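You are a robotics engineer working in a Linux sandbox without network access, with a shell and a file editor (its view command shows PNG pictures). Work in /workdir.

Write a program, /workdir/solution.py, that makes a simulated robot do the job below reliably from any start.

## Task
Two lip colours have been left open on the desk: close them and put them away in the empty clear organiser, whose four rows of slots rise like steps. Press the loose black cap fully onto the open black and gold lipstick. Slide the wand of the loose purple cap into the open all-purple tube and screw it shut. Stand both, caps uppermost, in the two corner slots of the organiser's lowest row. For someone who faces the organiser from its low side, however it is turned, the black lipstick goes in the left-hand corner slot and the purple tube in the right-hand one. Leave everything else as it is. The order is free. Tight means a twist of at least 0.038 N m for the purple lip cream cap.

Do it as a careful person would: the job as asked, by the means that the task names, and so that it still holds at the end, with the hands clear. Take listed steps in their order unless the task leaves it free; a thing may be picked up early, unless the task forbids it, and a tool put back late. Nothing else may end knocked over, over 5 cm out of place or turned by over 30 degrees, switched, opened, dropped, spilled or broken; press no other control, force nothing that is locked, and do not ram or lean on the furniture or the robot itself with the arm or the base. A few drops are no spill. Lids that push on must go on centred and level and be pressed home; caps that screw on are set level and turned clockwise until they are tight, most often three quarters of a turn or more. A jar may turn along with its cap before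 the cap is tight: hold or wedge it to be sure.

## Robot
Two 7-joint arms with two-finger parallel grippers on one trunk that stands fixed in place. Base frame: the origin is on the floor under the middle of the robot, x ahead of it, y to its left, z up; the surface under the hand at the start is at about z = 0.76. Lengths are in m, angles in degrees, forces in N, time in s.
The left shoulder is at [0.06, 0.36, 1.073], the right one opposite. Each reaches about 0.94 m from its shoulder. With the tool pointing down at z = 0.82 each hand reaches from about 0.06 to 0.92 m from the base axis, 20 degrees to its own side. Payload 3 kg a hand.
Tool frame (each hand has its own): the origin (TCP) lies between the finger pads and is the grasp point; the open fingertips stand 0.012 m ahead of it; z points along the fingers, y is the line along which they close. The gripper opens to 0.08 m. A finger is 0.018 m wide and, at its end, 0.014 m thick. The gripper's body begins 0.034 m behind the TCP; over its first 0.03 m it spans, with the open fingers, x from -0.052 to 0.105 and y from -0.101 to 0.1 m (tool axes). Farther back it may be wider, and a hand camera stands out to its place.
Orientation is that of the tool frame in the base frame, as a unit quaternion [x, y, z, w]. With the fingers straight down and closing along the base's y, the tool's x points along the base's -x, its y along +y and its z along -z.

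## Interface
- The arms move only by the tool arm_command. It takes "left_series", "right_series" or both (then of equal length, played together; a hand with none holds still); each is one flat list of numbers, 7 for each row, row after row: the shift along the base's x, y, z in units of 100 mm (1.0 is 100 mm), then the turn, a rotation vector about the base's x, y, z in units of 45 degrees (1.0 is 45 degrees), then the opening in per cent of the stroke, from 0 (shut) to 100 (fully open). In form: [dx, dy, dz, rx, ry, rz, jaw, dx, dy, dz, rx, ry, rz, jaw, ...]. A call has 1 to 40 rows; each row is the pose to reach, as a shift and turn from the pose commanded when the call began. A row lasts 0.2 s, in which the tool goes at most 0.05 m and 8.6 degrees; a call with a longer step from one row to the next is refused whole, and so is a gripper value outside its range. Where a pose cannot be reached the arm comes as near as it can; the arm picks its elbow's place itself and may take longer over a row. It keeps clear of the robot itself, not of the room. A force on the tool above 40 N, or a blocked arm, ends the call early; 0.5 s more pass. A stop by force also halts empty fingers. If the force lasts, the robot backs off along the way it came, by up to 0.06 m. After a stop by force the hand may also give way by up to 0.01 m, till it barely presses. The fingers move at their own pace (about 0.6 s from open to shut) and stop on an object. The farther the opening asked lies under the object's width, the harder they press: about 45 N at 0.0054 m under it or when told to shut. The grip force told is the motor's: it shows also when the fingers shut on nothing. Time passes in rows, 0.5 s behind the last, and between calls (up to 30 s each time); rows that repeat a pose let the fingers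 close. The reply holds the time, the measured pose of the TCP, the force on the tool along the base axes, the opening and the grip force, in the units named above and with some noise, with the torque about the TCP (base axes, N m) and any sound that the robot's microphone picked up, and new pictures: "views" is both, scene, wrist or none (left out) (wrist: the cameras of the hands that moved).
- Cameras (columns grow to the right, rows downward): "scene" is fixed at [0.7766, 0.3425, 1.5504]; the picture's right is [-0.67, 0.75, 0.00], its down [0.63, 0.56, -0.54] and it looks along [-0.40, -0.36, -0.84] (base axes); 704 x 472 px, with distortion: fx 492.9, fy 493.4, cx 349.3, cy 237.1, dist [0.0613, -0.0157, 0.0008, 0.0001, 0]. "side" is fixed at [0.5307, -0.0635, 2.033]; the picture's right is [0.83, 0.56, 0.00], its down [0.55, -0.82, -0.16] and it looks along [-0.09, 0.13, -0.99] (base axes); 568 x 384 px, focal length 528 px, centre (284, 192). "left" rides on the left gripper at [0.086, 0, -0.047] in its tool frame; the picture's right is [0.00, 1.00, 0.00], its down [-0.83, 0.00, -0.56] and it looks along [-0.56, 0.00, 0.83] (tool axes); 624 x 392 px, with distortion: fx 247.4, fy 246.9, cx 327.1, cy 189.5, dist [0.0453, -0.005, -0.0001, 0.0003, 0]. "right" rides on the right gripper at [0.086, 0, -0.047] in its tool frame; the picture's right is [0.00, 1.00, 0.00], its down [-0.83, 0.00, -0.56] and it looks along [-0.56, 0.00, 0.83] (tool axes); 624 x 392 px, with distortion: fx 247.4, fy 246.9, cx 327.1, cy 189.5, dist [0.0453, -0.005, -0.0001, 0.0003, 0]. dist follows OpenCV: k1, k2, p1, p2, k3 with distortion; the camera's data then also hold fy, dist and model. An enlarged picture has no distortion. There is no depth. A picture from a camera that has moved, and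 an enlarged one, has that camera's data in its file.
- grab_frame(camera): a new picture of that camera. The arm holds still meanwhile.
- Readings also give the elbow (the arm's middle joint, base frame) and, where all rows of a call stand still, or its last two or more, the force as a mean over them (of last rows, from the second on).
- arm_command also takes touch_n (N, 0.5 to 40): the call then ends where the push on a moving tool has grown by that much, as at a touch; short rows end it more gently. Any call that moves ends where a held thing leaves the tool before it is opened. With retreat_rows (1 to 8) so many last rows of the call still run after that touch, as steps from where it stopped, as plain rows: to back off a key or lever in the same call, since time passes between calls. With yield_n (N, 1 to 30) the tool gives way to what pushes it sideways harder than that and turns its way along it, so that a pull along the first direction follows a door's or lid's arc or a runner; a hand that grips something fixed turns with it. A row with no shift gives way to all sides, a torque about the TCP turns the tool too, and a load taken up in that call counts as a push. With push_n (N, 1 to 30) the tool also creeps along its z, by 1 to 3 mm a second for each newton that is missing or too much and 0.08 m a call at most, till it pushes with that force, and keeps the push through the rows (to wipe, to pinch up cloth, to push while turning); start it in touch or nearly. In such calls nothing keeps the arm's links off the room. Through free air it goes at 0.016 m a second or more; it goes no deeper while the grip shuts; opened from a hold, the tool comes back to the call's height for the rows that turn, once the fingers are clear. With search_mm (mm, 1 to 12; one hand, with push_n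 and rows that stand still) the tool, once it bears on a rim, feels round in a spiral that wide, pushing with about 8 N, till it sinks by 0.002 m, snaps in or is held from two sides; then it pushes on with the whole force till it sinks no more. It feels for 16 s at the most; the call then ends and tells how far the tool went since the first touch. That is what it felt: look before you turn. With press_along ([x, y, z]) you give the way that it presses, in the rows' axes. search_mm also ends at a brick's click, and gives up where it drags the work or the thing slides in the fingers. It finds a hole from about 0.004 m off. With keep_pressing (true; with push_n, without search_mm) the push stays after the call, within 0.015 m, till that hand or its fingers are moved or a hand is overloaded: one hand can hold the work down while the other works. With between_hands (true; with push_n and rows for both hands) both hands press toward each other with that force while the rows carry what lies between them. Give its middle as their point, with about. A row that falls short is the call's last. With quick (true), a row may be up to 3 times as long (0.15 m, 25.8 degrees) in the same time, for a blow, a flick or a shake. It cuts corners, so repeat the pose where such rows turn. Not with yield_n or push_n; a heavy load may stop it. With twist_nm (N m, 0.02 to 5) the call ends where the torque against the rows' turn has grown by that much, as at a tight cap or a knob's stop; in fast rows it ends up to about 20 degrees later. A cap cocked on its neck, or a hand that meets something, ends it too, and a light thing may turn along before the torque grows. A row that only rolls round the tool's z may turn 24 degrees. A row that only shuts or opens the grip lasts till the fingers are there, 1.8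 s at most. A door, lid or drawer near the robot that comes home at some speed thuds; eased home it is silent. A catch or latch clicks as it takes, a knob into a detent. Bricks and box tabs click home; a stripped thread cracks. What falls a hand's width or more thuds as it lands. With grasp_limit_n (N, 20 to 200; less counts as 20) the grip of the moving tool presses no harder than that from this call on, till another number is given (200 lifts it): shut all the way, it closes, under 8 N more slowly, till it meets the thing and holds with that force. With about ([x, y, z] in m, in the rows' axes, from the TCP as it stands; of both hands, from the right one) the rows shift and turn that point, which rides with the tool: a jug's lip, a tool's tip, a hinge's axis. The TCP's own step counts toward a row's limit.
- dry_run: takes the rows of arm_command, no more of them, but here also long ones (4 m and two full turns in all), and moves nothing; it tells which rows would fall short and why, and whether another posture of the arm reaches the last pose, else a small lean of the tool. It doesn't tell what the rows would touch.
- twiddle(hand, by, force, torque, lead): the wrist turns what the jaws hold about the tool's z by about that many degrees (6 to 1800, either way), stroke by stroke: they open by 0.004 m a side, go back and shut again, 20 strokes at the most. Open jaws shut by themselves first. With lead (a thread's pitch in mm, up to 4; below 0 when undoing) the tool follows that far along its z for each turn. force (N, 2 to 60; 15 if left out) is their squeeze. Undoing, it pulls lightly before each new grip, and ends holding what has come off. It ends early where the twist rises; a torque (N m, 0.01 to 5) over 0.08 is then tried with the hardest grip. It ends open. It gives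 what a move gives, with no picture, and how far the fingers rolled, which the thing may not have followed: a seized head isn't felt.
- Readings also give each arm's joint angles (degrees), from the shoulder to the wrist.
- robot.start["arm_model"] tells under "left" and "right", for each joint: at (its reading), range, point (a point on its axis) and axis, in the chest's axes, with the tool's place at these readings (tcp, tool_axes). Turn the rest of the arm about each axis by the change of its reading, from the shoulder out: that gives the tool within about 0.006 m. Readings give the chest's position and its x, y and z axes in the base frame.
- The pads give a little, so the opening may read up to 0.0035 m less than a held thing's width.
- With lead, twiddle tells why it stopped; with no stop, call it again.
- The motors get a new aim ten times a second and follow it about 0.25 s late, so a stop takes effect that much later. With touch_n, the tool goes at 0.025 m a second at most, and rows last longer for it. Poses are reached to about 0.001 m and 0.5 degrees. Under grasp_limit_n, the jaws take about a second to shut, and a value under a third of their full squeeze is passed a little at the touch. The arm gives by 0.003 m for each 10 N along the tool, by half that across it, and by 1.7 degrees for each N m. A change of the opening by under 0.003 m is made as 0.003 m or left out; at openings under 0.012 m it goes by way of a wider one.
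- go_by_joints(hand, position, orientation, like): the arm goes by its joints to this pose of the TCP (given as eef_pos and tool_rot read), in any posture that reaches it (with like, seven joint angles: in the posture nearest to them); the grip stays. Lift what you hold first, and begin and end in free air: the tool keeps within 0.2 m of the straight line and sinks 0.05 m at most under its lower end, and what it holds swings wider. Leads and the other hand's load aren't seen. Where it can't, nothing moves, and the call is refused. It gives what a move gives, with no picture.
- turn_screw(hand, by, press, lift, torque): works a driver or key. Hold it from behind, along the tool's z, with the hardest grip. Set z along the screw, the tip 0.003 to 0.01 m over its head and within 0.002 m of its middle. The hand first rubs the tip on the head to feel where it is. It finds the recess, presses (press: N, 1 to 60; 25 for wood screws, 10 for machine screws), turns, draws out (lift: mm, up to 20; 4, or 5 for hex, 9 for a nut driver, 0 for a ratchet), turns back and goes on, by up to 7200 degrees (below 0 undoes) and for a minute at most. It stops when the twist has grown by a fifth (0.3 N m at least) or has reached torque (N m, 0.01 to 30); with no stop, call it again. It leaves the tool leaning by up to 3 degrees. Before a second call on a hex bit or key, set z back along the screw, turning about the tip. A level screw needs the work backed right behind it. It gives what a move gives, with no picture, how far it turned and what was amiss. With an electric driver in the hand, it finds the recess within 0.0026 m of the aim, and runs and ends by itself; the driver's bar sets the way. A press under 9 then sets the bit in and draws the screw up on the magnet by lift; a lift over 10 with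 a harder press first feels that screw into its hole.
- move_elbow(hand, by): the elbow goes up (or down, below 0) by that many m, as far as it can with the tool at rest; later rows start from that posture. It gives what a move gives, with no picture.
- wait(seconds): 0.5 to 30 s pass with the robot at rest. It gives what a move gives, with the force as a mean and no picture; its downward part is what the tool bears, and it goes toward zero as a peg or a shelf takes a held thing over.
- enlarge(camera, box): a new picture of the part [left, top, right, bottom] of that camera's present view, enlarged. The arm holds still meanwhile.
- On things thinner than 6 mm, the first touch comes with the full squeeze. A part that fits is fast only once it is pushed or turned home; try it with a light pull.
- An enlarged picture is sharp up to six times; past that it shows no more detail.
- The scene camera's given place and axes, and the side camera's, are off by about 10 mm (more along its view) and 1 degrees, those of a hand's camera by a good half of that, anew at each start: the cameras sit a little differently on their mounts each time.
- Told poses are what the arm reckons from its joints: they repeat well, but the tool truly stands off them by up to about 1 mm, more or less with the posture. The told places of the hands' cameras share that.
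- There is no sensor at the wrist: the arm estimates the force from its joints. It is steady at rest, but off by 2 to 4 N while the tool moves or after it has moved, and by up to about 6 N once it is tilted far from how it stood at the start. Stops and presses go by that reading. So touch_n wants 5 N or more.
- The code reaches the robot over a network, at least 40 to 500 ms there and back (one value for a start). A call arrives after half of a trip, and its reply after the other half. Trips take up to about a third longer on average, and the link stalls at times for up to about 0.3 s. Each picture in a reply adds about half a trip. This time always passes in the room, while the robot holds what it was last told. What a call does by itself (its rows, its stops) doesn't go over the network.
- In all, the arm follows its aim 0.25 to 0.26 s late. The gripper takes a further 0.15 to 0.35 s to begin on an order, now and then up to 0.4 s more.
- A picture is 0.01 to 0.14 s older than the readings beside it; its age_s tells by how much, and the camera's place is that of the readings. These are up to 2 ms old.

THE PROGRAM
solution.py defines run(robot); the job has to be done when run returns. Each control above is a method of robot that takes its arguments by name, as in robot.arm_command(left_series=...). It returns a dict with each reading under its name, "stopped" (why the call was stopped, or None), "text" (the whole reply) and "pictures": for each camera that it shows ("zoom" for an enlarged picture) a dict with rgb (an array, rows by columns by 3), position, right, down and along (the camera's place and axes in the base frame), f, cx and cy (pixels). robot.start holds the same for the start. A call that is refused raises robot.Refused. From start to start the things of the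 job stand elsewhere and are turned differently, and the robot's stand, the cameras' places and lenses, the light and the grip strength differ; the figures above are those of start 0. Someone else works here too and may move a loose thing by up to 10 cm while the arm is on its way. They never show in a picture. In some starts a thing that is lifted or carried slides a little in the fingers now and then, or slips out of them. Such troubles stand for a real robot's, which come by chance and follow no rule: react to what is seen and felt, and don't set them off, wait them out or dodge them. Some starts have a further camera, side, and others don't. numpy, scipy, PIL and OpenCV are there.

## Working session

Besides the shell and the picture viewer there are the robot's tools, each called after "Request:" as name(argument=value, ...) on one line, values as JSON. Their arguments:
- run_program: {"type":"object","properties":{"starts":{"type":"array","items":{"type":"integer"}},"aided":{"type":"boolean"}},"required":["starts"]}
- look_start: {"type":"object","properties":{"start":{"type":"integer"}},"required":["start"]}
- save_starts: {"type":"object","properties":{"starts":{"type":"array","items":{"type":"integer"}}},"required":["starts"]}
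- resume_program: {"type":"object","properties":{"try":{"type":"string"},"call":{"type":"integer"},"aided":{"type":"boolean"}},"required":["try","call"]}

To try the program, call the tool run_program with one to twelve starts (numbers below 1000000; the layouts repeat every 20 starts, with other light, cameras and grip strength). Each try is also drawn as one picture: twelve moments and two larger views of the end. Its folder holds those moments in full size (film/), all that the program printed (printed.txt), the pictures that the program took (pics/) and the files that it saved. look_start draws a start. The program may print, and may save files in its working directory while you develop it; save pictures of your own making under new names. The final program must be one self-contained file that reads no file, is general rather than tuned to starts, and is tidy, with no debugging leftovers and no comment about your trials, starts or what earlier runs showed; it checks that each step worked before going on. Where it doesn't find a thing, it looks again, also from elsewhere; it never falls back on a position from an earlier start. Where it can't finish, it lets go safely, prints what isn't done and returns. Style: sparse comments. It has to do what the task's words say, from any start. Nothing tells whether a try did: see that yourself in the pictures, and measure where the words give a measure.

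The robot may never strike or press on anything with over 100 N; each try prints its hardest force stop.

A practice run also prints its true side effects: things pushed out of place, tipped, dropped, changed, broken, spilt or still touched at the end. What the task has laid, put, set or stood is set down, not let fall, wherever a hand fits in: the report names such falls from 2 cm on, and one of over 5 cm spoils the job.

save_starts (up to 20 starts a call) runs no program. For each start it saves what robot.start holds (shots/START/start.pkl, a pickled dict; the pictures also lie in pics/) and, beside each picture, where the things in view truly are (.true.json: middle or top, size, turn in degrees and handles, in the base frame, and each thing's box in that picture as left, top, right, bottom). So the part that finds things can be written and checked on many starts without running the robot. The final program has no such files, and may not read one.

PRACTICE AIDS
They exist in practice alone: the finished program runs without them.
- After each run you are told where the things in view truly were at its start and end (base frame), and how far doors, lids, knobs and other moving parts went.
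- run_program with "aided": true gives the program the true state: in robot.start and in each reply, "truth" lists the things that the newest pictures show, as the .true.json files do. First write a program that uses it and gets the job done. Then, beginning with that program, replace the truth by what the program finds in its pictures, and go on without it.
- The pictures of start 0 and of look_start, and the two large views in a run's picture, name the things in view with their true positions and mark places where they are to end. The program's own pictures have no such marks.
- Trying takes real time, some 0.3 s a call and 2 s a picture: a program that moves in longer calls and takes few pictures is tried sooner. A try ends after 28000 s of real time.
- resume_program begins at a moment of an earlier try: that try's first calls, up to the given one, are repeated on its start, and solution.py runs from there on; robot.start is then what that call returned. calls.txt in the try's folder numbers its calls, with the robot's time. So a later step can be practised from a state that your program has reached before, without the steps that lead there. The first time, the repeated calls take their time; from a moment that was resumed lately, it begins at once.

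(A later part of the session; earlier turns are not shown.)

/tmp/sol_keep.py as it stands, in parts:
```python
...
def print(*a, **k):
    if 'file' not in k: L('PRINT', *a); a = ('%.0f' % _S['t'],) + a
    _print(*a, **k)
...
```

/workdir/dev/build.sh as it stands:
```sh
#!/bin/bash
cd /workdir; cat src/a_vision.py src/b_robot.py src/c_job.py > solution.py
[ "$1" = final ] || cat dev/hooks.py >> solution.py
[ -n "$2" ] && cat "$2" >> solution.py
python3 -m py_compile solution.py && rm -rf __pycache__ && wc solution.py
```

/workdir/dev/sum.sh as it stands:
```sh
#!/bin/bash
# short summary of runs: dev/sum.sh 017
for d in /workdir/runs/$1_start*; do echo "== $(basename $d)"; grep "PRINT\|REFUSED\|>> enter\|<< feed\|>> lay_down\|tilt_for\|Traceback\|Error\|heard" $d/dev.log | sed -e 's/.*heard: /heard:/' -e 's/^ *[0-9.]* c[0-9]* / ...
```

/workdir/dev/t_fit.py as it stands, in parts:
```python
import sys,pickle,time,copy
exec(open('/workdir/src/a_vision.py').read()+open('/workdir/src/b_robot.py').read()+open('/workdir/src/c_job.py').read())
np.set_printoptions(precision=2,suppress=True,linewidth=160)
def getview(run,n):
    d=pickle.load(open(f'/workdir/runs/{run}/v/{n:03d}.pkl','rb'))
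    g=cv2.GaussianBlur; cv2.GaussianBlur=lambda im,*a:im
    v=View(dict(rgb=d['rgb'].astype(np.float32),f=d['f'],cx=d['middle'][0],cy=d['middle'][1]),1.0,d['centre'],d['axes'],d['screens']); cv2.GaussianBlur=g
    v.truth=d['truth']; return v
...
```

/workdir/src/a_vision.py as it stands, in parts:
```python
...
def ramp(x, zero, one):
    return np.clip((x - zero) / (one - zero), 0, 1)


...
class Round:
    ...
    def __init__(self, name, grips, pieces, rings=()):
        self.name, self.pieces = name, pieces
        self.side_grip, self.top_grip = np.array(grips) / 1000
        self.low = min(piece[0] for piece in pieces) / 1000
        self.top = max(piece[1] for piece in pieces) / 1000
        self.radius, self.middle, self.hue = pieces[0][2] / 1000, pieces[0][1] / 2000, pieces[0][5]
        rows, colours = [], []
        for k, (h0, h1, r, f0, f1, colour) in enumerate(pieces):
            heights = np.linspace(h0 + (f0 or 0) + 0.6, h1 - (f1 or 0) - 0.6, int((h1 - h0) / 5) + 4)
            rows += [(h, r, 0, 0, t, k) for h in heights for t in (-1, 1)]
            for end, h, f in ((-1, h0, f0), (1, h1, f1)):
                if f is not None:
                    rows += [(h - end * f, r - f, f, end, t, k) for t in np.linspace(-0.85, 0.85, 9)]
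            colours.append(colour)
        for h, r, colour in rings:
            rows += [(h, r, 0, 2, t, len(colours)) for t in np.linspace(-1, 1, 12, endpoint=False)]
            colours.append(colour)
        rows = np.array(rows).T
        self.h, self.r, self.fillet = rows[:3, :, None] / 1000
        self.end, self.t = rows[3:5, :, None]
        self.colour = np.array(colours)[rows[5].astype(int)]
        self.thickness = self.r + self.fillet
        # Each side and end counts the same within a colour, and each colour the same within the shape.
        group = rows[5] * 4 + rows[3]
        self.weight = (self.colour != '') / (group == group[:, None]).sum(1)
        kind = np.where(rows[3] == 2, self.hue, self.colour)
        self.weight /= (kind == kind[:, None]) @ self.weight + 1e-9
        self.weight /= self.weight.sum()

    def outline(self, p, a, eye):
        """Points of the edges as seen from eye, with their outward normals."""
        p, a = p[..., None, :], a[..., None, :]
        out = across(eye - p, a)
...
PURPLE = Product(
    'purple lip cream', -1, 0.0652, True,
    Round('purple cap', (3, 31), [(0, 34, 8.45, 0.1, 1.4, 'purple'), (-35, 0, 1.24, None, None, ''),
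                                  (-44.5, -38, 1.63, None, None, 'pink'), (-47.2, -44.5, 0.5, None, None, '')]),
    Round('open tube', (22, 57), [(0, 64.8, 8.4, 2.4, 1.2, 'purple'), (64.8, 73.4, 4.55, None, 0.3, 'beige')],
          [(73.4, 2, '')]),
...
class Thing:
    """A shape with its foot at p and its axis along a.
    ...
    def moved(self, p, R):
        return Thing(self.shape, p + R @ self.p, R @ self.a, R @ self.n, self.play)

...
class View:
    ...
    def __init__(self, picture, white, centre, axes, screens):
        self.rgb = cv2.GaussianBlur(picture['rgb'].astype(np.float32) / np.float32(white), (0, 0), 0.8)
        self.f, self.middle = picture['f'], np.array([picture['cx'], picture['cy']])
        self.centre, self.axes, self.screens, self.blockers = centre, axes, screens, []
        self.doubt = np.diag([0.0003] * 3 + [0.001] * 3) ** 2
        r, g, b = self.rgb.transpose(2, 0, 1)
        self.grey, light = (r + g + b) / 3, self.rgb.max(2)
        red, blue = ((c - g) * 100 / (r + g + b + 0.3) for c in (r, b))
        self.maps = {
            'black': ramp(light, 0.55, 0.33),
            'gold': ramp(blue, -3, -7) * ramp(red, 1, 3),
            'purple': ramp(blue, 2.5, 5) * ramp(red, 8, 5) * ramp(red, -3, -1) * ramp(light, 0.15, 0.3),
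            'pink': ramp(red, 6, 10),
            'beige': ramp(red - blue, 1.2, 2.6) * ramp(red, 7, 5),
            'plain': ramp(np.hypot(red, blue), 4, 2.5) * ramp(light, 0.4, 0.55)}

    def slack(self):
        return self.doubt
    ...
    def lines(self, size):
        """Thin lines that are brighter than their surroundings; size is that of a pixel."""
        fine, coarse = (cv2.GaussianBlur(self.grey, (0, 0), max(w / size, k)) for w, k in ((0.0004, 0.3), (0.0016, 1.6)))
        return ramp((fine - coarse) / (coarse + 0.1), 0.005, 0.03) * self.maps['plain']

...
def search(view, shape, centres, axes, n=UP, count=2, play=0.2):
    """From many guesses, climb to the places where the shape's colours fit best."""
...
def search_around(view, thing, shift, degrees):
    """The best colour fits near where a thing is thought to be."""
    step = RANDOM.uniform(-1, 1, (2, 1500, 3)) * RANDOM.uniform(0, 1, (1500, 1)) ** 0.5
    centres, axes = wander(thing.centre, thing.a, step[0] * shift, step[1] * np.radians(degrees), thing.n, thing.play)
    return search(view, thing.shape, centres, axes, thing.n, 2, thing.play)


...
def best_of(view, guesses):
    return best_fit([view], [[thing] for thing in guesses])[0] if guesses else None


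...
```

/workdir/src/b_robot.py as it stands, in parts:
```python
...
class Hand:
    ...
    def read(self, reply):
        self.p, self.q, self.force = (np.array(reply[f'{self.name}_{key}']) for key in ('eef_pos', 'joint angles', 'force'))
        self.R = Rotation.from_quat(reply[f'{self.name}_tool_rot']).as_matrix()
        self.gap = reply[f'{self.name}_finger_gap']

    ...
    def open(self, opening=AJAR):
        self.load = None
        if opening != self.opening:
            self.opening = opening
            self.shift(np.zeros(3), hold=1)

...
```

View /workdir/pics/a.png

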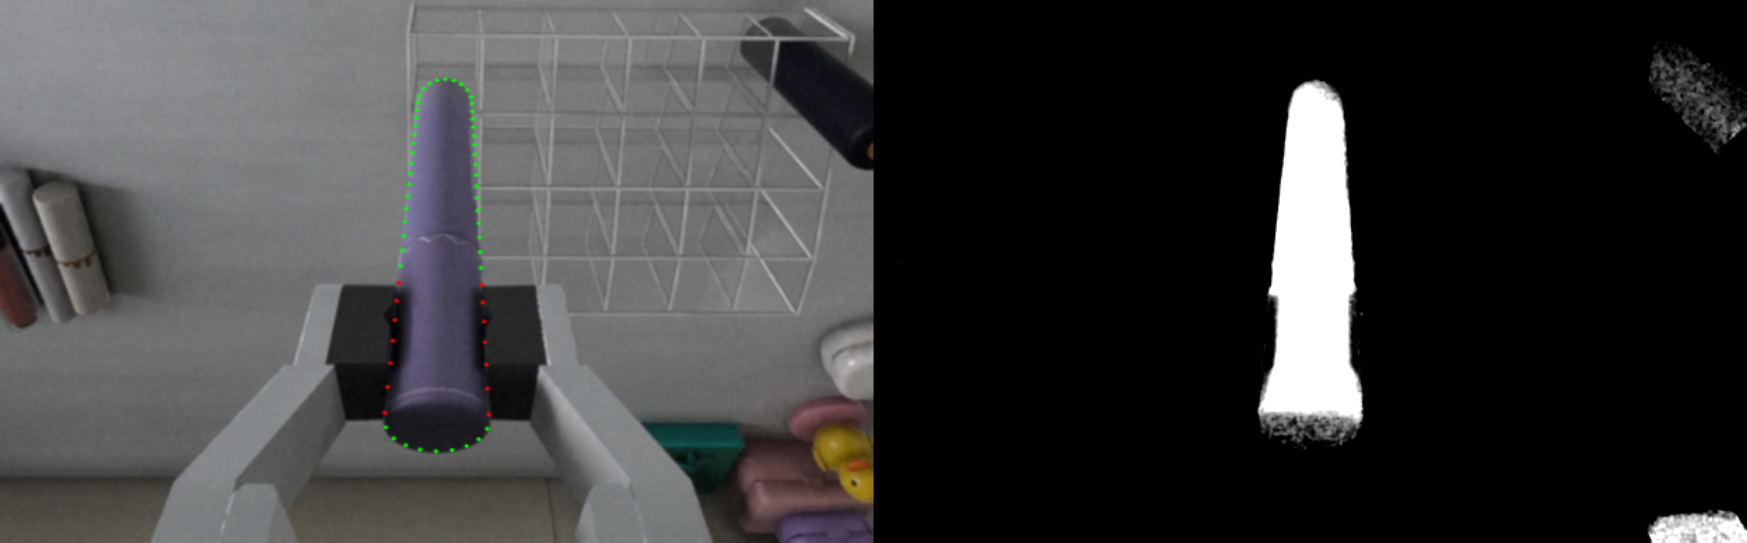

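```bash
cd /workdir; python3 - <<'E'
p='src/a_vision.py'; s=open(p).read()
s=s.replace("""        self.weight /= self.weight.sum()

    def outline""","""        self.weight /= self.weight.sum()
        # A top face may lie in a hand's shadow.
        self.colour = np.where((rows[3] == 1) & (self.colour == 'purple'), 'shaded', self.colour)

    def outline""")
s=s.replace("""ramp(light, 0.4, 0.55)}
""","""ramp(light, 0.4, 0.55)}
        self.maps['shaded'] = np.minimum(self.maps['purple'] + self.maps['black'], 1)
""")
open(p,'w').write(s)
E
cat > dev/t_fit3.py <<'E'
exec(open('/workdir/dev/t_fit.py').read().split("if __name__")[0])
import glob,re
for d in sorted(glob.glob('/workdir/runs/02[01]_start*')):
    run=d.split('/')[-1]; lines=open(d+'/dev.log').read().split('\n')
    for i,l in enumerate(lines):
        m=re.search(r'look (\d+) l check_load',l)
        if m and 'closed tube' in lines[i+1]:
            v=getview(run,int(m[1])); p,R,_=v.screens[0]
            for dz,dx in ((0,0),(-0.004,0),(0.003,0.05)):
                t=Thing(PURPLE.whole,[dx*0.088,0,0.088+dz],[-dx,0,-1],np.array([0.,1,0]),0.4).moved(p,R)
                f=best_of(v,[copy(t)]+search_around(v,t,0.012,25)); l=f.moved(-R.T@p,R.T)
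                print(run,m[1],l.p*1000,l.a.round(3).tolist(),'%.2f %.2f'%(f.colour,f.support))
E
python3 dev/t_fit3.py
```

```text
Traceback (most recent call last):
  File "/workdir/dev/t_fit3.py", line 4, in <module>
    run=d.split('/')[-1]; lines=open(d+'/dev.log').read().split('\n')
                                ~~~~^^^^^^^^^^^^^^
FileNotFoundError: [Errno 2] No such file or directory: '/workdir/runs/020_start11/dev.log'
```

```bash
cd /workdir; sed -i 's/02\[01\]_start/021_start/' dev/t_fit3.py; python3 dev/t_fit3.py
```

```text
021_start11 37 [ 0.22 -0.17 87.7 ] [0.018, 0.001, -1.0] 0.90 0.87
021_start11 37 [ 0.26 -0.14 87.61] [0.02, 0.001, -1.0] 0.90 0.87
021_start11 37 [ 0.23 -0.17 87.69] [0.018, 0.001, -1.0] 0.90 0.88
021_start6 56 [ 0.4  -0.44 87.05] [0.014, 0.006, -1.0] 0.87 0.85
021_start6 56 [ 0.39 -0.48 87.06] [0.014, 0.007, -1.0] 0.87 0.85
021_start6 56 [ 0.49 -0.45 86.9 ] [0.017, 0.007, -1.0] 0.87 0.85
021_start6 58 [ 0.3  -0.38 86.97] [0.017, 0.006, -1.0] 0.88 0.88
021_start6 58 [ 0.27 -0.41 87.02] [0.017, 0.006, -1.0] 0.88 0.88
021_start6 58 [ 0.24 -0.41 87.08] [0.016, 0.006, -1.0] 0.88 0.88
021_start6 60 [ 0.23 -0.37 87.25] [0.011, 0.005, -1.0] 0.89 0.88
021_start6 60 [ 0.21 -0.4  87.27] [0.011, 0.006, -1.0] 0.88 0.88
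021_start6 60 [ 0.23 -0.42 87.24] [0.011, 0.006, -1.0] 0.88 0.88
021_start6 62 [ 0.29 -0.43 87.29] [0.008, 0.006, -1.0] 0.88 0.87
021_start6 62 [ 0.4  -0.38 87.09] [0.012, 0.005, -1.0] 0.88 0.87
021_start6 62 [ 0.3  -0.4  87.27] [0.009, 0.006, -1.0] 0.88 0.87
```

```bash
cd /workdir; dev/build.sh
```

```text
 1369  7923 65116 solution.py
```

Request:
run_program(starts=[12,13,14,15,16,17,18,19], aided=true)

```text
start 12: the program ran to its end; ended at 336 s after 261 calls; force stops 0; side effects: none; picture: runs/022_start12/film.png
truly, at the start (base frame, m): black lipstick middle [0.416, 0.193, 0.773], turned 34.0 degrees; front row first slot top [0.653, 0.142, 0.763], turned -90.0 degrees; purple lip cream middle [0.487, -0.02, 0.768], turned -90.0 degrees; front row sixth slot top [0.653, 0.017, 0.763], turned -90.0 degrees; black lipstick cap middle [0.5, 0.28, 0.784], turned -90.0 degrees; highlighter middle [0.695, 0.352, 0.767], turned 92.0 degrees; highlighter middle [0.7, 0.326, 0.767], turned 87.0 degrees; highlighter middle [0.706, 0.3, 0.767], turned 82.0 degrees; crusted cream lip oil cap middle [0.759, -0.165, 0.768], turned 81.0 degrees; sponge middle [0.62, 0.47, 0.773]; crusted white lip tint cap middle [0.761, -0.184, 0.766], turned 82.0 degrees; purple lip cream cap middle [0.457, -0.12, 0.768], turned -90.0 degrees; pink-cap lip gloss cap middle [0.734, -0.24, 0.767], turned 86.0 degrees; clear lipstick organiser middle [0.69, 0.08, 0.791], turned -90.0 degrees; long red black-cap lip gloss cap middle [0.765, -0.208, 0.768], turned 83.0 degrees; short pink black-cap lip gloss cap middle [0.748, -0.223, 0.768], turned 83.0 degrees
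truly, at the end (base frame, m): black lipstick middle [0.652, 0.142, 0.776], turned 34.0 degrees; front row first slot top [0.653, 0.142, 0.763], turned -90.0 degrees; purple lip cream middle [0.652, 0.018, 0.8], turned 44.0 degrees; front row sixth slot top [0.653, 0.017, 0.763], turned -90.0 degrees; sponge middle [0.62, 0.47, 0.773]; highlighter middle [0.695, 0.352, 0.767], turned 92.0 degrees; pale pink lemon-print lip gloss cap middle [0.691, -0.386, 0.769], turned 76.0 degrees; highlighter middle [0.7, 0.326, 0.767], turned 87.0 degrees; flower-cap lip gloss cap middle [0.7, -0.327, 0.767], turned 15.0 degrees; highlighter middle [0.706, 0.3, 0.767], turned 82.0 degrees; flower-cap lip gloss middle [0.706, -0.349, 0.767], turned 15.0 degrees; black lipstick cap middle [0.652, 0.142, 0.808], turned -90.0 degrees; coral and pink lip tint middle [0.72, -0.335, 0.768], turned -161.0 degrees; black lipstick sleeve middle [0.652, 0.142, 0.803], turned to -0.0 degrees (shut 0.0, open 360.0); pale pink lemon-print lip gloss middle [0.711, -0.391, 0.769], turned 76.0 degrees; pink-cap lip gloss cap middle [0.734, -0.24, 0.767], turned 86.0 degrees
truly, parts that move: black lipstick sleeve turns from 0 (shut) to 360 (open) degrees: -0 at the start, -0 to -0 on the way, -0 at the end; black lipstick bullet slides from 0 (shut) to 11 (open) mm: -0 at the start, -0 to -0 on the way, -0 at the end; white earphone case lid turns from 0 (shut) to 115 (open) degrees: -0 at the start, -0 to -0 on the way, -0 at the end
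336 Both are closed and stand in their slots.

start 13: the program ran to its end; ended at 304 s after 249 calls; force stops 0; side effects: none; picture: runs/022_start13/film.png
truly, at the start (base frame, m): black lipstick middle [0.412, 0.046, 0.773], turned -135.0 degrees; front row first slot top [0.603, 0.093, 0.763], turned -90.0 degrees; purple lip cream middle [0.437, -0.07, 0.768], turned -90.0 degrees; front row sixth slot top [0.603, -0.032, 0.763], turned -90.0 degrees; pink-cap lip gloss cap middle [0.684, -0.29, 0.767], turned 86.0 degrees; short pink black-cap lip gloss cap middle [0.698, -0.272, 0.768], turned 83.0 degrees; crusted cream lip oil cap middle [0.709, -0.215, 0.768], turned 81.0 degrees; crusted white lip tint cap middle [0.711, -0.234, 0.766], turned 82.0 degrees; long red black-cap lip gloss cap middle [0.715, -0.258, 0.768], turned 83.0 degrees; frosted-cap lip tint cap middle [0.703, -0.308, 0.769], turned 86.0 degrees; purple lip cream cap middle [0.407, -0.17, 0.768], turned -90.0 degrees; highlighter middle [0.644, 0.302, 0.767], turned 92.0 degrees; highlighter middle [0.65, 0.276, 0.767], turned 87.0 degrees; highlighter middle [0.656, 0.25, 0.767], turned 82.0 degrees; black lipstick cap middle [0.45, 0.23, 0.784], turned -90.0 degrees; flower-cap lip gloss cap middle [0.65, -0.377, 0.767], turned 16.0 degrees
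truly, at the end (base frame, m): black lipstick middle [0.602, 0.093, 0.776], turned -136.0 degrees; front row first slot top [0.603, 0.092, 0.763], turned -90.0 degrees; purple lip cream middle [0.601, -0.032, 0.8], turned 40.0 degrees; front row sixth slot top [0.603, -0.033, 0.763], turned -90.0 degrees; sponge middle [0.57, 0.42, 0.773]; highlighter middle [0.644, 0.302, 0.767], turned 92.0 degrees; flower-cap lip gloss cap middle [0.65, -0.377, 0.767], turned 16.0 degrees; highlighter middle [0.65, 0.276, 0.767], turned 87.0 degrees; pink-cap lip gloss cap middle [0.684, -0.29, 0.767], turned 86.0 degrees; pale pink lemon-print lip gloss cap middle [0.641, -0.436, 0.769], turned 76.0 degrees; highlighter middle [0.656, 0.25, 0.767], turned 82.0 degrees; flower-cap lip gloss middle [0.656, -0.398, 0.767], turned 16.0 degrees; frosted-cap lip tint cap middle [0.703, -0.308, 0.769], turned 86.0 degrees; coral and pink lip tint middle [0.67, -0.385, 0.768], turned -161.0 degrees; short pink black-cap lip gloss cap middle [0.698, -0.272, 0.768], turned 83.0 degrees; pale pink lemon-print lip gloss middle [0.661, -0.441, 0.769], turned 76.0 degrees
truly, parts that move: black lipstick sleeve turns from 0 (shut) to 360 (open) degrees: -0 at the start, -0 to -0 on the way, -0 at the end; black lipstick bullet slides from 0 (shut) to 11 (open) mm: -0 at the start, -0 to -0 on the way, -0 at the end; white earphone case lid turns from 0 (shut) to 115 (open) degrees: -0 at the start, -0 to -0 on the way, -0 at the end
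304 Both are closed and stand in their slots.

start 14: the program ran to its end; ended at 349 s after 262 calls; force stops 0; side effects: none; picture: runs/022_start14/film.png
truly, at the start (base frame, m): black lipstick middle [0.566, 0.081, 0.773], turned -161.0 degrees; front row first slot top [0.703, 0.092, 0.763], turned -90.0 degrees; purple lip cream middle [0.537, -0.07, 0.768], turned -90.0 degrees; front row sixth slot top [0.702, -0.033, 0.763], turned -90.0 degrees; purple lip cream cap middle [0.507, -0.17, 0.768], turned -90.0 degrees; black lipstick cap middle [0.55, 0.23, 0.784], turned -90.0 degrees; pink-cap lip gloss cap middle [0.784, -0.29, 0.767], turned 86.0 degrees; short pink black-cap lip gloss cap middle [0.797, -0.273, 0.768], turned 83.0 degrees; flower-cap lip gloss cap middle [0.75, -0.377, 0.767], turned 15.0 degrees; frosted-cap lip tint cap middle [0.803, -0.308, 0.769], turned 86.0 degrees; crusted white lip tint cap middle [0.811, -0.234, 0.766], turned 82.0 degrees; long red black-cap lip gloss cap middle [0.815, -0.258, 0.768], turned 83.0 degrees; crusted cream lip oil cap middle [0.809, -0.215, 0.768], turned 81.0 degrees; black lipstick sleeve middle [0.566, 0.081, 0.8], turned to -0.0 degrees (shut 0.0, open 360.0); black lipstick bullet middle [0.566, 0.081, 0.799], slid to -0.0 (shut 0.0, open 0.011); coral and pink lip tint middle [0.77, -0.385, 0.768], turned -161.0 degrees
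truly, at the end (base frame, m): black lipstick middle [0.703, 0.093, 0.776], turned -162.0 degrees; front row first slot top [0.703, 0.092, 0.763], turned -90.0 degrees; purple lip cream middle [0.702, -0.033, 0.8], turned 43.0 degrees; front row sixth slot top [0.702, -0.033, 0.763], turned -90.0 degrees; sponge middle [0.67, 0.42, 0.773]; highlighter middle [0.745, 0.302, 0.767], turned 92.0 degrees; flower-cap lip gloss cap middle [0.75, -0.377, 0.767], turned 15.0 degrees; highlighter middle [0.75, 0.276, 0.767], turned 87.0 degrees; pale pink lemon-print lip gloss cap middle [0.741, -0.436, 0.769], turned 76.0 degrees; pink-cap lip gloss cap middle [0.784, -0.29, 0.767], turned 86.0 degrees; highlighter middle [0.756, 0.25, 0.767], turned 82.0 degrees; flower-cap lip gloss middle [0.756, -0.399, 0.767], turned 15.0 degrees; coral and pink lip tint middle [0.77, -0.385, 0.768], turned -161.0 degrees; frosted-cap lip tint cap middle [0.803, -0.308, 0.769], turned 86.0 degrees; pale pink lemon-print lip gloss middle [0.761, -0.441, 0.769], turned 76.0 degrees; short pink black-cap lip gloss cap middle [0.797, -0.273, 0.768], turned 83.0 degrees
truly, parts that move: black lipstick sleeve turns from 0 (shut) to 360 (open) degrees: -0 at the start, -0 to -0 on the way, -0 at the end; black lipstick bullet slides from 0 (shut) to 11 (open) mm: -0 at the start, -0 to -0 on the way, -0 at the end; white earphone case lid turns from 0 (shut) to 115 (open) degrees: -0 at the start, -0 to -0 on the way, -0 at the end
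349 Both are closed and stand in their slots.

start 15: the program ran to its end; ended at 411 s after 261 calls; force stops 0; side effects: none; picture: runs/022_start15/film.png
truly, at the start (base frame, m): black lipstick middle [0.566, 0.187, 0.773], turned -34.0 degrees; front row first slot top [0.653, 0.142, 0.763], turned -90.0 degrees; purple lip cream middle [0.487, -0.02, 0.768], turned -90.0 degrees; front row sixth slot top [0.653, 0.017, 0.763], turned -90.0 degrees; black lipstick sleeve middle [0.566, 0.187, 0.8], turned to -0.0 degrees (shut 0.0, open 360.0); black lipstick bullet middle [0.566, 0.187, 0.799], slid to -0.0 (shut 0.0, open 0.011); black lipstick cap middle [0.5, 0.28, 0.784], turned -90.0 degrees; highlighter middle [0.7, 0.326, 0.767], turned 87.0 degrees; highlighter middle [0.695, 0.352, 0.767], turned 92.0 degrees; highlighter middle [0.706, 0.3, 0.767], turned 82.0 degrees; purple lip cream cap middle [0.457, -0.12, 0.768], turned -90.0 degrees; pink highlighter cap middle [0.746, 0.323, 0.767], turned 87.0 degrees; green highlighter cap middle [0.74, 0.353, 0.767], turned 92.0 degrees; sponge middle [0.62, 0.47, 0.773]; yellow highlighter cap middle [0.751, 0.293, 0.767], turned 82.0 degrees; pink-cap lip gloss cap middle [0.734, -0.24, 0.767], turned 86.0 degrees
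truly, at the end (base frame, m): black lipstick middle [0.653, 0.143, 0.776], turned -33.0 degrees; front row first slot top [0.653, 0.142, 0.763], turned -90.0 degrees; purple lip cream middle [0.652, 0.017, 0.8], turned 54.0 degrees; front row sixth slot top [0.653, 0.017, 0.763], turned -90.0 degrees; sponge middle [0.62, 0.47, 0.773]; highlighter middle [0.695, 0.352, 0.767], turned 92.0 degrees; pale pink lemon-print lip gloss cap middle [0.691, -0.386, 0.769], turned 76.0 degrees; highlighter middle [0.7, 0.326, 0.767], turned 87.0 degrees; flower-cap lip gloss cap middle [0.7, -0.327, 0.767], turned 15.0 degrees; highlighter middle [0.706, 0.3, 0.767], turned 82.0 degrees; flower-cap lip gloss middle [0.706, -0.349, 0.767], turned 15.0 degrees; black lipstick cap middle [0.653, 0.143, 0.808], turned -90.0 degrees; coral and pink lip tint middle [0.72, -0.335, 0.768], turned -161.0 degrees; black lipstick sleeve middle [0.653, 0.143, 0.803], turned to -0.0 degrees (shut 0.0, open 360.0); black lipstick bullet middle [0.653, 0.143, 0.802], slid to -0.0 (shut 0.0, open 0.011); pale pink lemon-print lip gloss middle [0.711, -0.391, 0.769], turned 76.0 degrees
truly, parts that move: black lipstick sleeve turns from 0 (shut) to 360 (open) degrees: -0 at the start, -0 to -0 on the way, -0 at the end; black lipstick bullet slides from 0 (shut) to 11 (open) mm: -0 at the start, -0 to -0 on the way, -0 at the end; white earphone case lid turns from 0 (shut) to 115 (open) degrees: -0 at the start, -0 to -0 on the way, -0 at the end
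411 Both are closed and stand in their slots.

start 16: the program ran to its end; ended at 393 s after 255 calls; force stops 0; side effects: none; picture: runs/022_start16/film.png
truly, at the start (base frame, m): black lipstick middle [0.453, 0.246, 0.773], turned -169.0 degrees; front row first slot top [0.653, 0.092, 0.763], turned -90.0 degrees; purple lip cream middle [0.487, -0.07, 0.768], turned -90.0 degrees; front row sixth slot top [0.652, -0.033, 0.763], turned -90.0 degrees; black lipstick cap middle [0.5, 0.23, 0.784], turned -90.0 degrees; black lipstick sleeve middle [0.453, 0.246, 0.8], turned to -0.0 degrees (shut 0.0, open 360.0); highlighter middle [0.695, 0.302, 0.767], turned 92.0 degrees; highlighter middle [0.7, 0.276, 0.767], turned 87.0 degrees; sponge middle [0.62, 0.42, 0.773]; highlighter middle [0.706, 0.25, 0.767], turned 82.0 degrees; green highlighter cap middle [0.74, 0.303, 0.767], turned 92.0 degrees; pink highlighter cap middle [0.746, 0.273, 0.767], turned 87.0 degrees; purple lip cream cap middle [0.457, -0.17, 0.768], turned -90.0 degrees; yellow highlighter cap middle [0.751, 0.243, 0.767], turned 82.0 degrees; small white dish middle [0.78, 0.42, 0.775], turned -90.0 degrees; pink-cap lip gloss cap middle [0.734, -0.29, 0.767], turned 86.0 degrees
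truly, at the end (base frame, m): black lipstick middle [0.653, 0.092, 0.776], turned -169.0 degrees; front row first slot top [0.653, 0.092, 0.763], turned -90.0 degrees; purple lip cream middle [0.652, -0.032, 0.8], turned 51.0 degrees; front row sixth slot top [0.653, -0.033, 0.763], turned -90.0 degrees; sponge middle [0.62, 0.42, 0.773]; highlighter middle [0.695, 0.302, 0.767], turned 92.0 degrees; flower-cap lip gloss cap middle [0.7, -0.377, 0.767], turned 15.0 degrees; highlighter middle [0.7, 0.276, 0.767], turned 87.0 degrees; pale pink lemon-print lip gloss cap middle [0.691, -0.436, 0.769], turned 76.0 degrees; pink-cap lip gloss cap middle [0.734, -0.29, 0.767], turned 86.0 degrees; highlighter middle [0.706, 0.25, 0.767], turned 82.0 degrees; flower-cap lip gloss middle [0.706, -0.399, 0.767], turned 15.0 degrees; coral and pink lip tint middle [0.72, -0.385, 0.768], turned -161.0 degrees; frosted-cap lip tint cap middle [0.753, -0.308, 0.769], turned 86.0 degrees; pale pink lemon-print lip gloss middle [0.711, -0.441, 0.769], turned 76.0 degrees; short pink black-cap lip gloss cap middle [0.747, -0.273, 0.768], turned 83.0 degrees
truly, parts that move: black lipstick sleeve turns from 0 (shut) to 360 (open) degrees: -0 at the start, -0 to -0 on the way, -0 at the end; black lipstick bullet slides from 0 (shut) to 11 (open) mm: -0 at the start, -0 to -0 on the way, -0 at the end; white earphone case lid turns from 0 (shut) to 115 (open) degrees: -0 at the start, -0 to -0 on the way, -0 at the end
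393 Both are closed and stand in their slots.

start 17: the program ran to its end; ended at 388 s after 248 calls; force stops 0; side effects: none; picture: runs/022_start17/film.png
truly, at the start (base frame, m): black lipstick middle [0.457, 0.202, 0.773], turned 82.0 degrees; front row first slot top [0.653, 0.042, 0.763], turned -90.0 degrees; purple lip cream middle [0.487, -0.12, 0.768], turned -90.0 degrees; front row sixth slot top [0.652, -0.083, 0.763], turned -90.0 degrees; black lipstick cap middle [0.5, 0.18, 0.784], turned -90.0 degrees; black lipstick sleeve middle [0.457, 0.202, 0.8], turned to -0.0 degrees (shut 0.0, open 360.0); black lipstick bullet middle [0.457, 0.202, 0.799], slid to -0.0 (shut 0.0, open 0.011); crusted cream lip oil cap middle [0.759, -0.265, 0.768], turned 81.0 degrees; crusted white lip tint cap middle [0.761, -0.284, 0.766], turned 82.0 degrees; pink-cap lip gloss cap middle [0.734, -0.34, 0.767], turned 86.0 degrees; short pink black-cap lip gloss cap middle [0.747, -0.323, 0.768], turned 83.0 degrees; long red black-cap lip gloss cap middle [0.765, -0.308, 0.768], turned 83.0 degrees; frosted-cap lip tint cap middle [0.753, -0.358, 0.769], turned 86.0 degrees; crusted cream lip oil middle [0.783, -0.269, 0.768], turned 81.0 degrees; short pink black-cap lip gloss middle [0.772, -0.326, 0.768], turned 83.0 degrees; pink-cap lip gloss middle [0.762, -0.342, 0.767], turned 86.0 degrees
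truly, at the end (base frame, m): black lipstick middle [0.652, 0.043, 0.776], turned 82.0 degrees; front row first slot top [0.652, 0.042, 0.763], turned -90.0 degrees; purple lip cream middle [0.653, -0.083, 0.8], turned 45.0 degrees; front row sixth slot top [0.652, -0.083, 0.763], turned -90.0 degrees; sponge middle [0.62, 0.37, 0.773]; highlighter middle [0.695, 0.252, 0.767], turned 92.0 degrees; pink-cap lip gloss cap middle [0.734, -0.34, 0.767], turned 86.0 degrees; flower-cap lip gloss cap middle [0.7, -0.427, 0.767], turned 15.0 degrees; highlighter middle [0.7, 0.226, 0.767], turned 87.0 degrees; frosted-cap lip tint cap middle [0.753, -0.358, 0.769], turned 86.0 degrees; short pink black-cap lip gloss cap middle [0.747, -0.323, 0.768], turned 83.0 degrees; pale pink lemon-print lip gloss cap middle [0.691, -0.486, 0.769], turned 76.0 degrees; highlighter middle [0.706, 0.2, 0.767], turned 82.0 degrees; flower-cap lip gloss middle [0.706, -0.449, 0.767], turned 15.0 degrees; coral and pink lip tint middle [0.72, -0.435, 0.768], turned -161.0 degrees; purple lip cream cap middle [0.653, -0.083, 0.821], turned 1.0 degrees
truly, parts that move: black lipstick sleeve turns from 0 (shut) to 360 (open) degrees: -0 at the start, -0 to -0 on the way, -0 at the end; black lipstick bullet slides from 0 (shut) to 11 (open) mm: -0 at the start, -0 to -0 on the way, -0 at the end; white earphone case lid turns from 0 (shut) to 115 (open) degrees: -0 at the start, -0 to -0 on the way, -0 at the end
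387 Both are closed and stand in their slots.

start 18: the program ran to its end; ended at 341 s after 269 calls; force stops 0; side effects: none; picture: runs/022_start18/film.png
truly, at the start (base frame, m): black lipstick middle [0.429, 0.051, 0.773], turned -176.0 degrees; front row first slot top [0.653, 0.042, 0.763], turned -90.0 degrees; purple lip cream middle [0.487, -0.12, 0.768], turned -90.0 degrees; front row sixth slot top [0.652, -0.083, 0.763], turned -90.0 degrees; purple lip cream cap middle [0.457, -0.22, 0.768], turned -90.0 degrees; black lipstick cap middle [0.5, 0.18, 0.784], turned -90.0 degrees; highlighter middle [0.706, 0.2, 0.767], turned 82.0 degrees; highlighter middle [0.7, 0.226, 0.767], turned 87.0 degrees; highlighter middle [0.695, 0.252, 0.767], turned 92.0 degrees; pink highlighter cap middle [0.746, 0.223, 0.767], turned 87.0 degrees; yellow highlighter cap middle [0.751, 0.193, 0.767], turned 82.0 degrees; green highlighter cap middle [0.74, 0.253, 0.767], turned 92.0 degrees; black lipstick sleeve middle [0.429, 0.051, 0.8], turned to -0.0 degrees (shut 0.0, open 360.0); black lipstick bullet middle [0.429, 0.051, 0.799], slid to -0.0 (shut 0.0, open 0.011); sponge middle [0.62, 0.37, 0.773]; clear lipstick organiser middle [0.69, -0.02, 0.791], turned -90.0 degrees
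truly, at the end (base frame, m): black lipstick middle [0.652, 0.042, 0.776], turned -176.0 degrees; front row first slot top [0.653, 0.042, 0.763], turned -90.0 degrees; purple lip cream middle [0.653, -0.083, 0.8], turned -95.0 degrees; front row sixth slot top [0.652, -0.083, 0.763], turned -90.0 degrees; sponge middle [0.62, 0.37, 0.773]; highlighter middle [0.695, 0.252, 0.767], turned 92.0 degrees; pink-cap lip gloss cap middle [0.734, -0.34, 0.767], turned 86.0 degrees; flower-cap lip gloss cap middle [0.7, -0.427, 0.767], turned 15.0 degrees; highlighter middle [0.7, 0.226, 0.767], turned 87.0 degrees; frosted-cap lip tint cap middle [0.753, -0.358, 0.769], turned 86.0 degrees; short pink black-cap lip gloss cap middle [0.747, -0.323, 0.768], turned 83.0 degrees; pale pink lemon-print lip gloss cap middle [0.691, -0.486, 0.769], turned 76.0 degrees; highlighter middle [0.706, 0.2, 0.767], turned 82.0 degrees; flower-cap lip gloss middle [0.706, -0.449, 0.767], turned 15.0 degrees; coral and pink lip tint middle [0.72, -0.435, 0.768], turned -161.0 degrees; purple lip cream cap middle [0.653, -0.083, 0.821], turned 10.0 degrees
truly, parts that move: black lipstick sleeve turns from 0 (shut) to 360 (open) degrees: -0 at the start, -0 to -0 on the way, -0 at the end; black lipstick bullet slides from 0 (shut) to 11 (open) mm: -0 at the start, -0 to -0 on the way, -0 at the end; white earphone case lid turns from 0 (shut) to 115 (open) degrees: -0 at the start, -0 to -0 on the way, -0 at the end
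158 purple lip cream: the open tube slipped out of the right hand
341 Both are closed and stand in their slots.

start 19: the program ran to its end; ended at 342 s after 278 calls; force stops 0; side effects: none; picture: runs/022_start19/film.png
truly, at the start (base frame, m): black lipstick middle [0.553, 0.279, 0.773], turned 37.0 degrees; front row first slot top [0.653, 0.092, 0.763], turned -90.0 degrees; purple lip cream middle [0.487, -0.07, 0.768], turned -90.0 degrees; front row sixth slot top [0.652, -0.033, 0.763], turned -90.0 degrees; black lipstick sleeve middle [0.553, 0.279, 0.8], turned to -0.0 degrees (shut 0.0, open 360.0); black lipstick bullet middle [0.553, 0.279, 0.799], slid to -0.0 (shut 0.0, open 0.011); black lipstick cap middle [0.5, 0.23, 0.784], turned -90.0 degrees; purple lip cream cap middle [0.457, -0.17, 0.768], turned -90.0 degrees; highlighter middle [0.706, 0.25, 0.767], turned 82.0 degrees; highlighter middle [0.7, 0.276, 0.767], turned 87.0 degrees; highlighter middle [0.695, 0.302, 0.767], turned 92.0 degrees; yellow highlighter cap middle [0.751, 0.243, 0.767], turned 82.0 degrees; pink highlighter cap middle [0.746, 0.273, 0.767], turned 87.0 degrees; green highlighter cap middle [0.74, 0.303, 0.767], turned 92.0 degrees; sponge middle [0.62, 0.42, 0.773]; clear lipstick organiser middle [0.69, 0.03, 0.791], turned -90.0 degrees
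truly, at the end (base frame, m): black lipstick middle [0.652, 0.093, 0.776], turned 37.0 degrees; front row first slot top [0.653, 0.092, 0.763], turned -90.0 degrees; purple lip cream middle [0.652, -0.032, 0.8], turned -10.0 degrees; front row sixth slot top [0.653, -0.033, 0.763], turned -90.0 degrees; sponge middle [0.62, 0.42, 0.773]; highlighter middle [0.695, 0.302, 0.767], turned 92.0 degrees; flower-cap lip gloss cap middle [0.7, -0.377, 0.767], turned 15.0 degrees; highlighter middle [0.7, 0.276, 0.767], turned 87.0 degrees; pale pink lemon-print lip gloss cap middle [0.691, -0.436, 0.769], turned 76.0 degrees; pink-cap lip gloss cap middle [0.734, -0.29, 0.767], turned 86.0 degrees; highlighter middle [0.706, 0.25, 0.767], turned 82.0 degrees; flower-cap lip gloss middle [0.706, -0.399, 0.767], turned 15.0 degrees; coral and pink lip tint middle [0.72, -0.385, 0.768], turned -161.0 degrees; frosted-cap lip tint cap middle [0.753, -0.308, 0.769], turned 86.0 degrees; pale pink lemon-print lip gloss middle [0.711, -0.441, 0.769], turned 76.0 degrees; short pink black-cap lip gloss cap middle [0.747, -0.273, 0.768], turned 83.0 degrees
truly, parts that move: black lipstick sleeve turns from 0 (shut) to 360 (open) degrees: -0 at the start, -0 to -0 on the way, -0 at the end; black lipstick bullet slides from 0 (shut) to 11 (open) mm: -0 at the start, -0 to -0 on the way, -0 at the end; white earphone case lid turns from 0 (shut) to 115 (open) degrees: -0 at the start, -0 to -0 on the way, -0 at the end
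150 purple lip cream: the open tube is not where it was
342 Both are closed and stand in their slots.
```

```bash
cd /workdir; dev/sum.sh 022
```

```text
== 022_start12
E F heard:snap T F T E F E F T << tilt_for 0 F T PRINT Both are closed and stand in their slots. 

== 022_start13
E F heard:snap T F T E F E F T << tilt_for 0 F T PRINT Both are closed and stand in their slots. 

== 022_start14
E F heard:snap T F T E F E F T << tilt_for 0 F T PRINT Both are closed and stand in their slots. 

== 022_start15
E F heard:snap T F T E F E F T << tilt_for 0 F T PRINT Both are closed and stand in their slots. 

== 022_start16
E F heard:snap T F T E F E F T << tilt_for 0 F T PRINT Both are closed and stand in their slots. 

== 022_start17
E F heard:snap T F T E F E F T << tilt_for 0 F T PRINT Both are closed and stand in their slots. 

== 022_start18
E F heard:snap T F T heard:thud stopped in row 4 (right hand): the held thing left the tool; the commanded pose is now the measured one PRINT purple lip cream: the open tube slipped out of the right hand E F E F T << tilt_for 0 F T PRINT Both are closed and stand in their slots. 

== 022_start19
E F heard:snap T F T PRINT purple lip cream: the open tube is not where it was E F E F T << tilt_for 0 F T PRINT Both are closed and stand in their slots. 
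```

View /workdir/runs/022_start18/film.png

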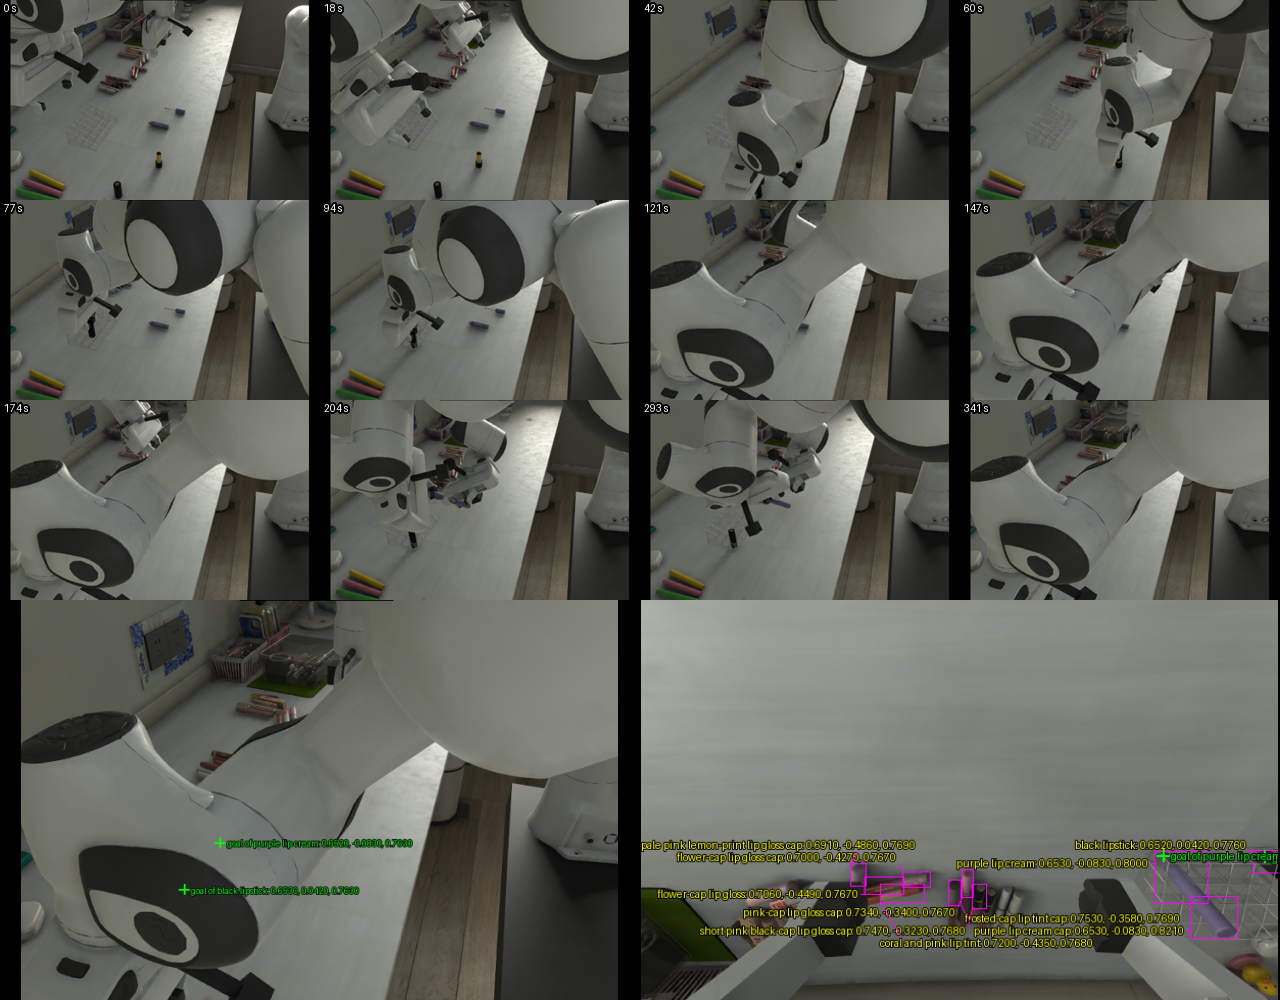

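```bash
cd /workdir; dev/build.sh dev dev/faults.py
```

```text
 1397  8098 66568 solution.py
```

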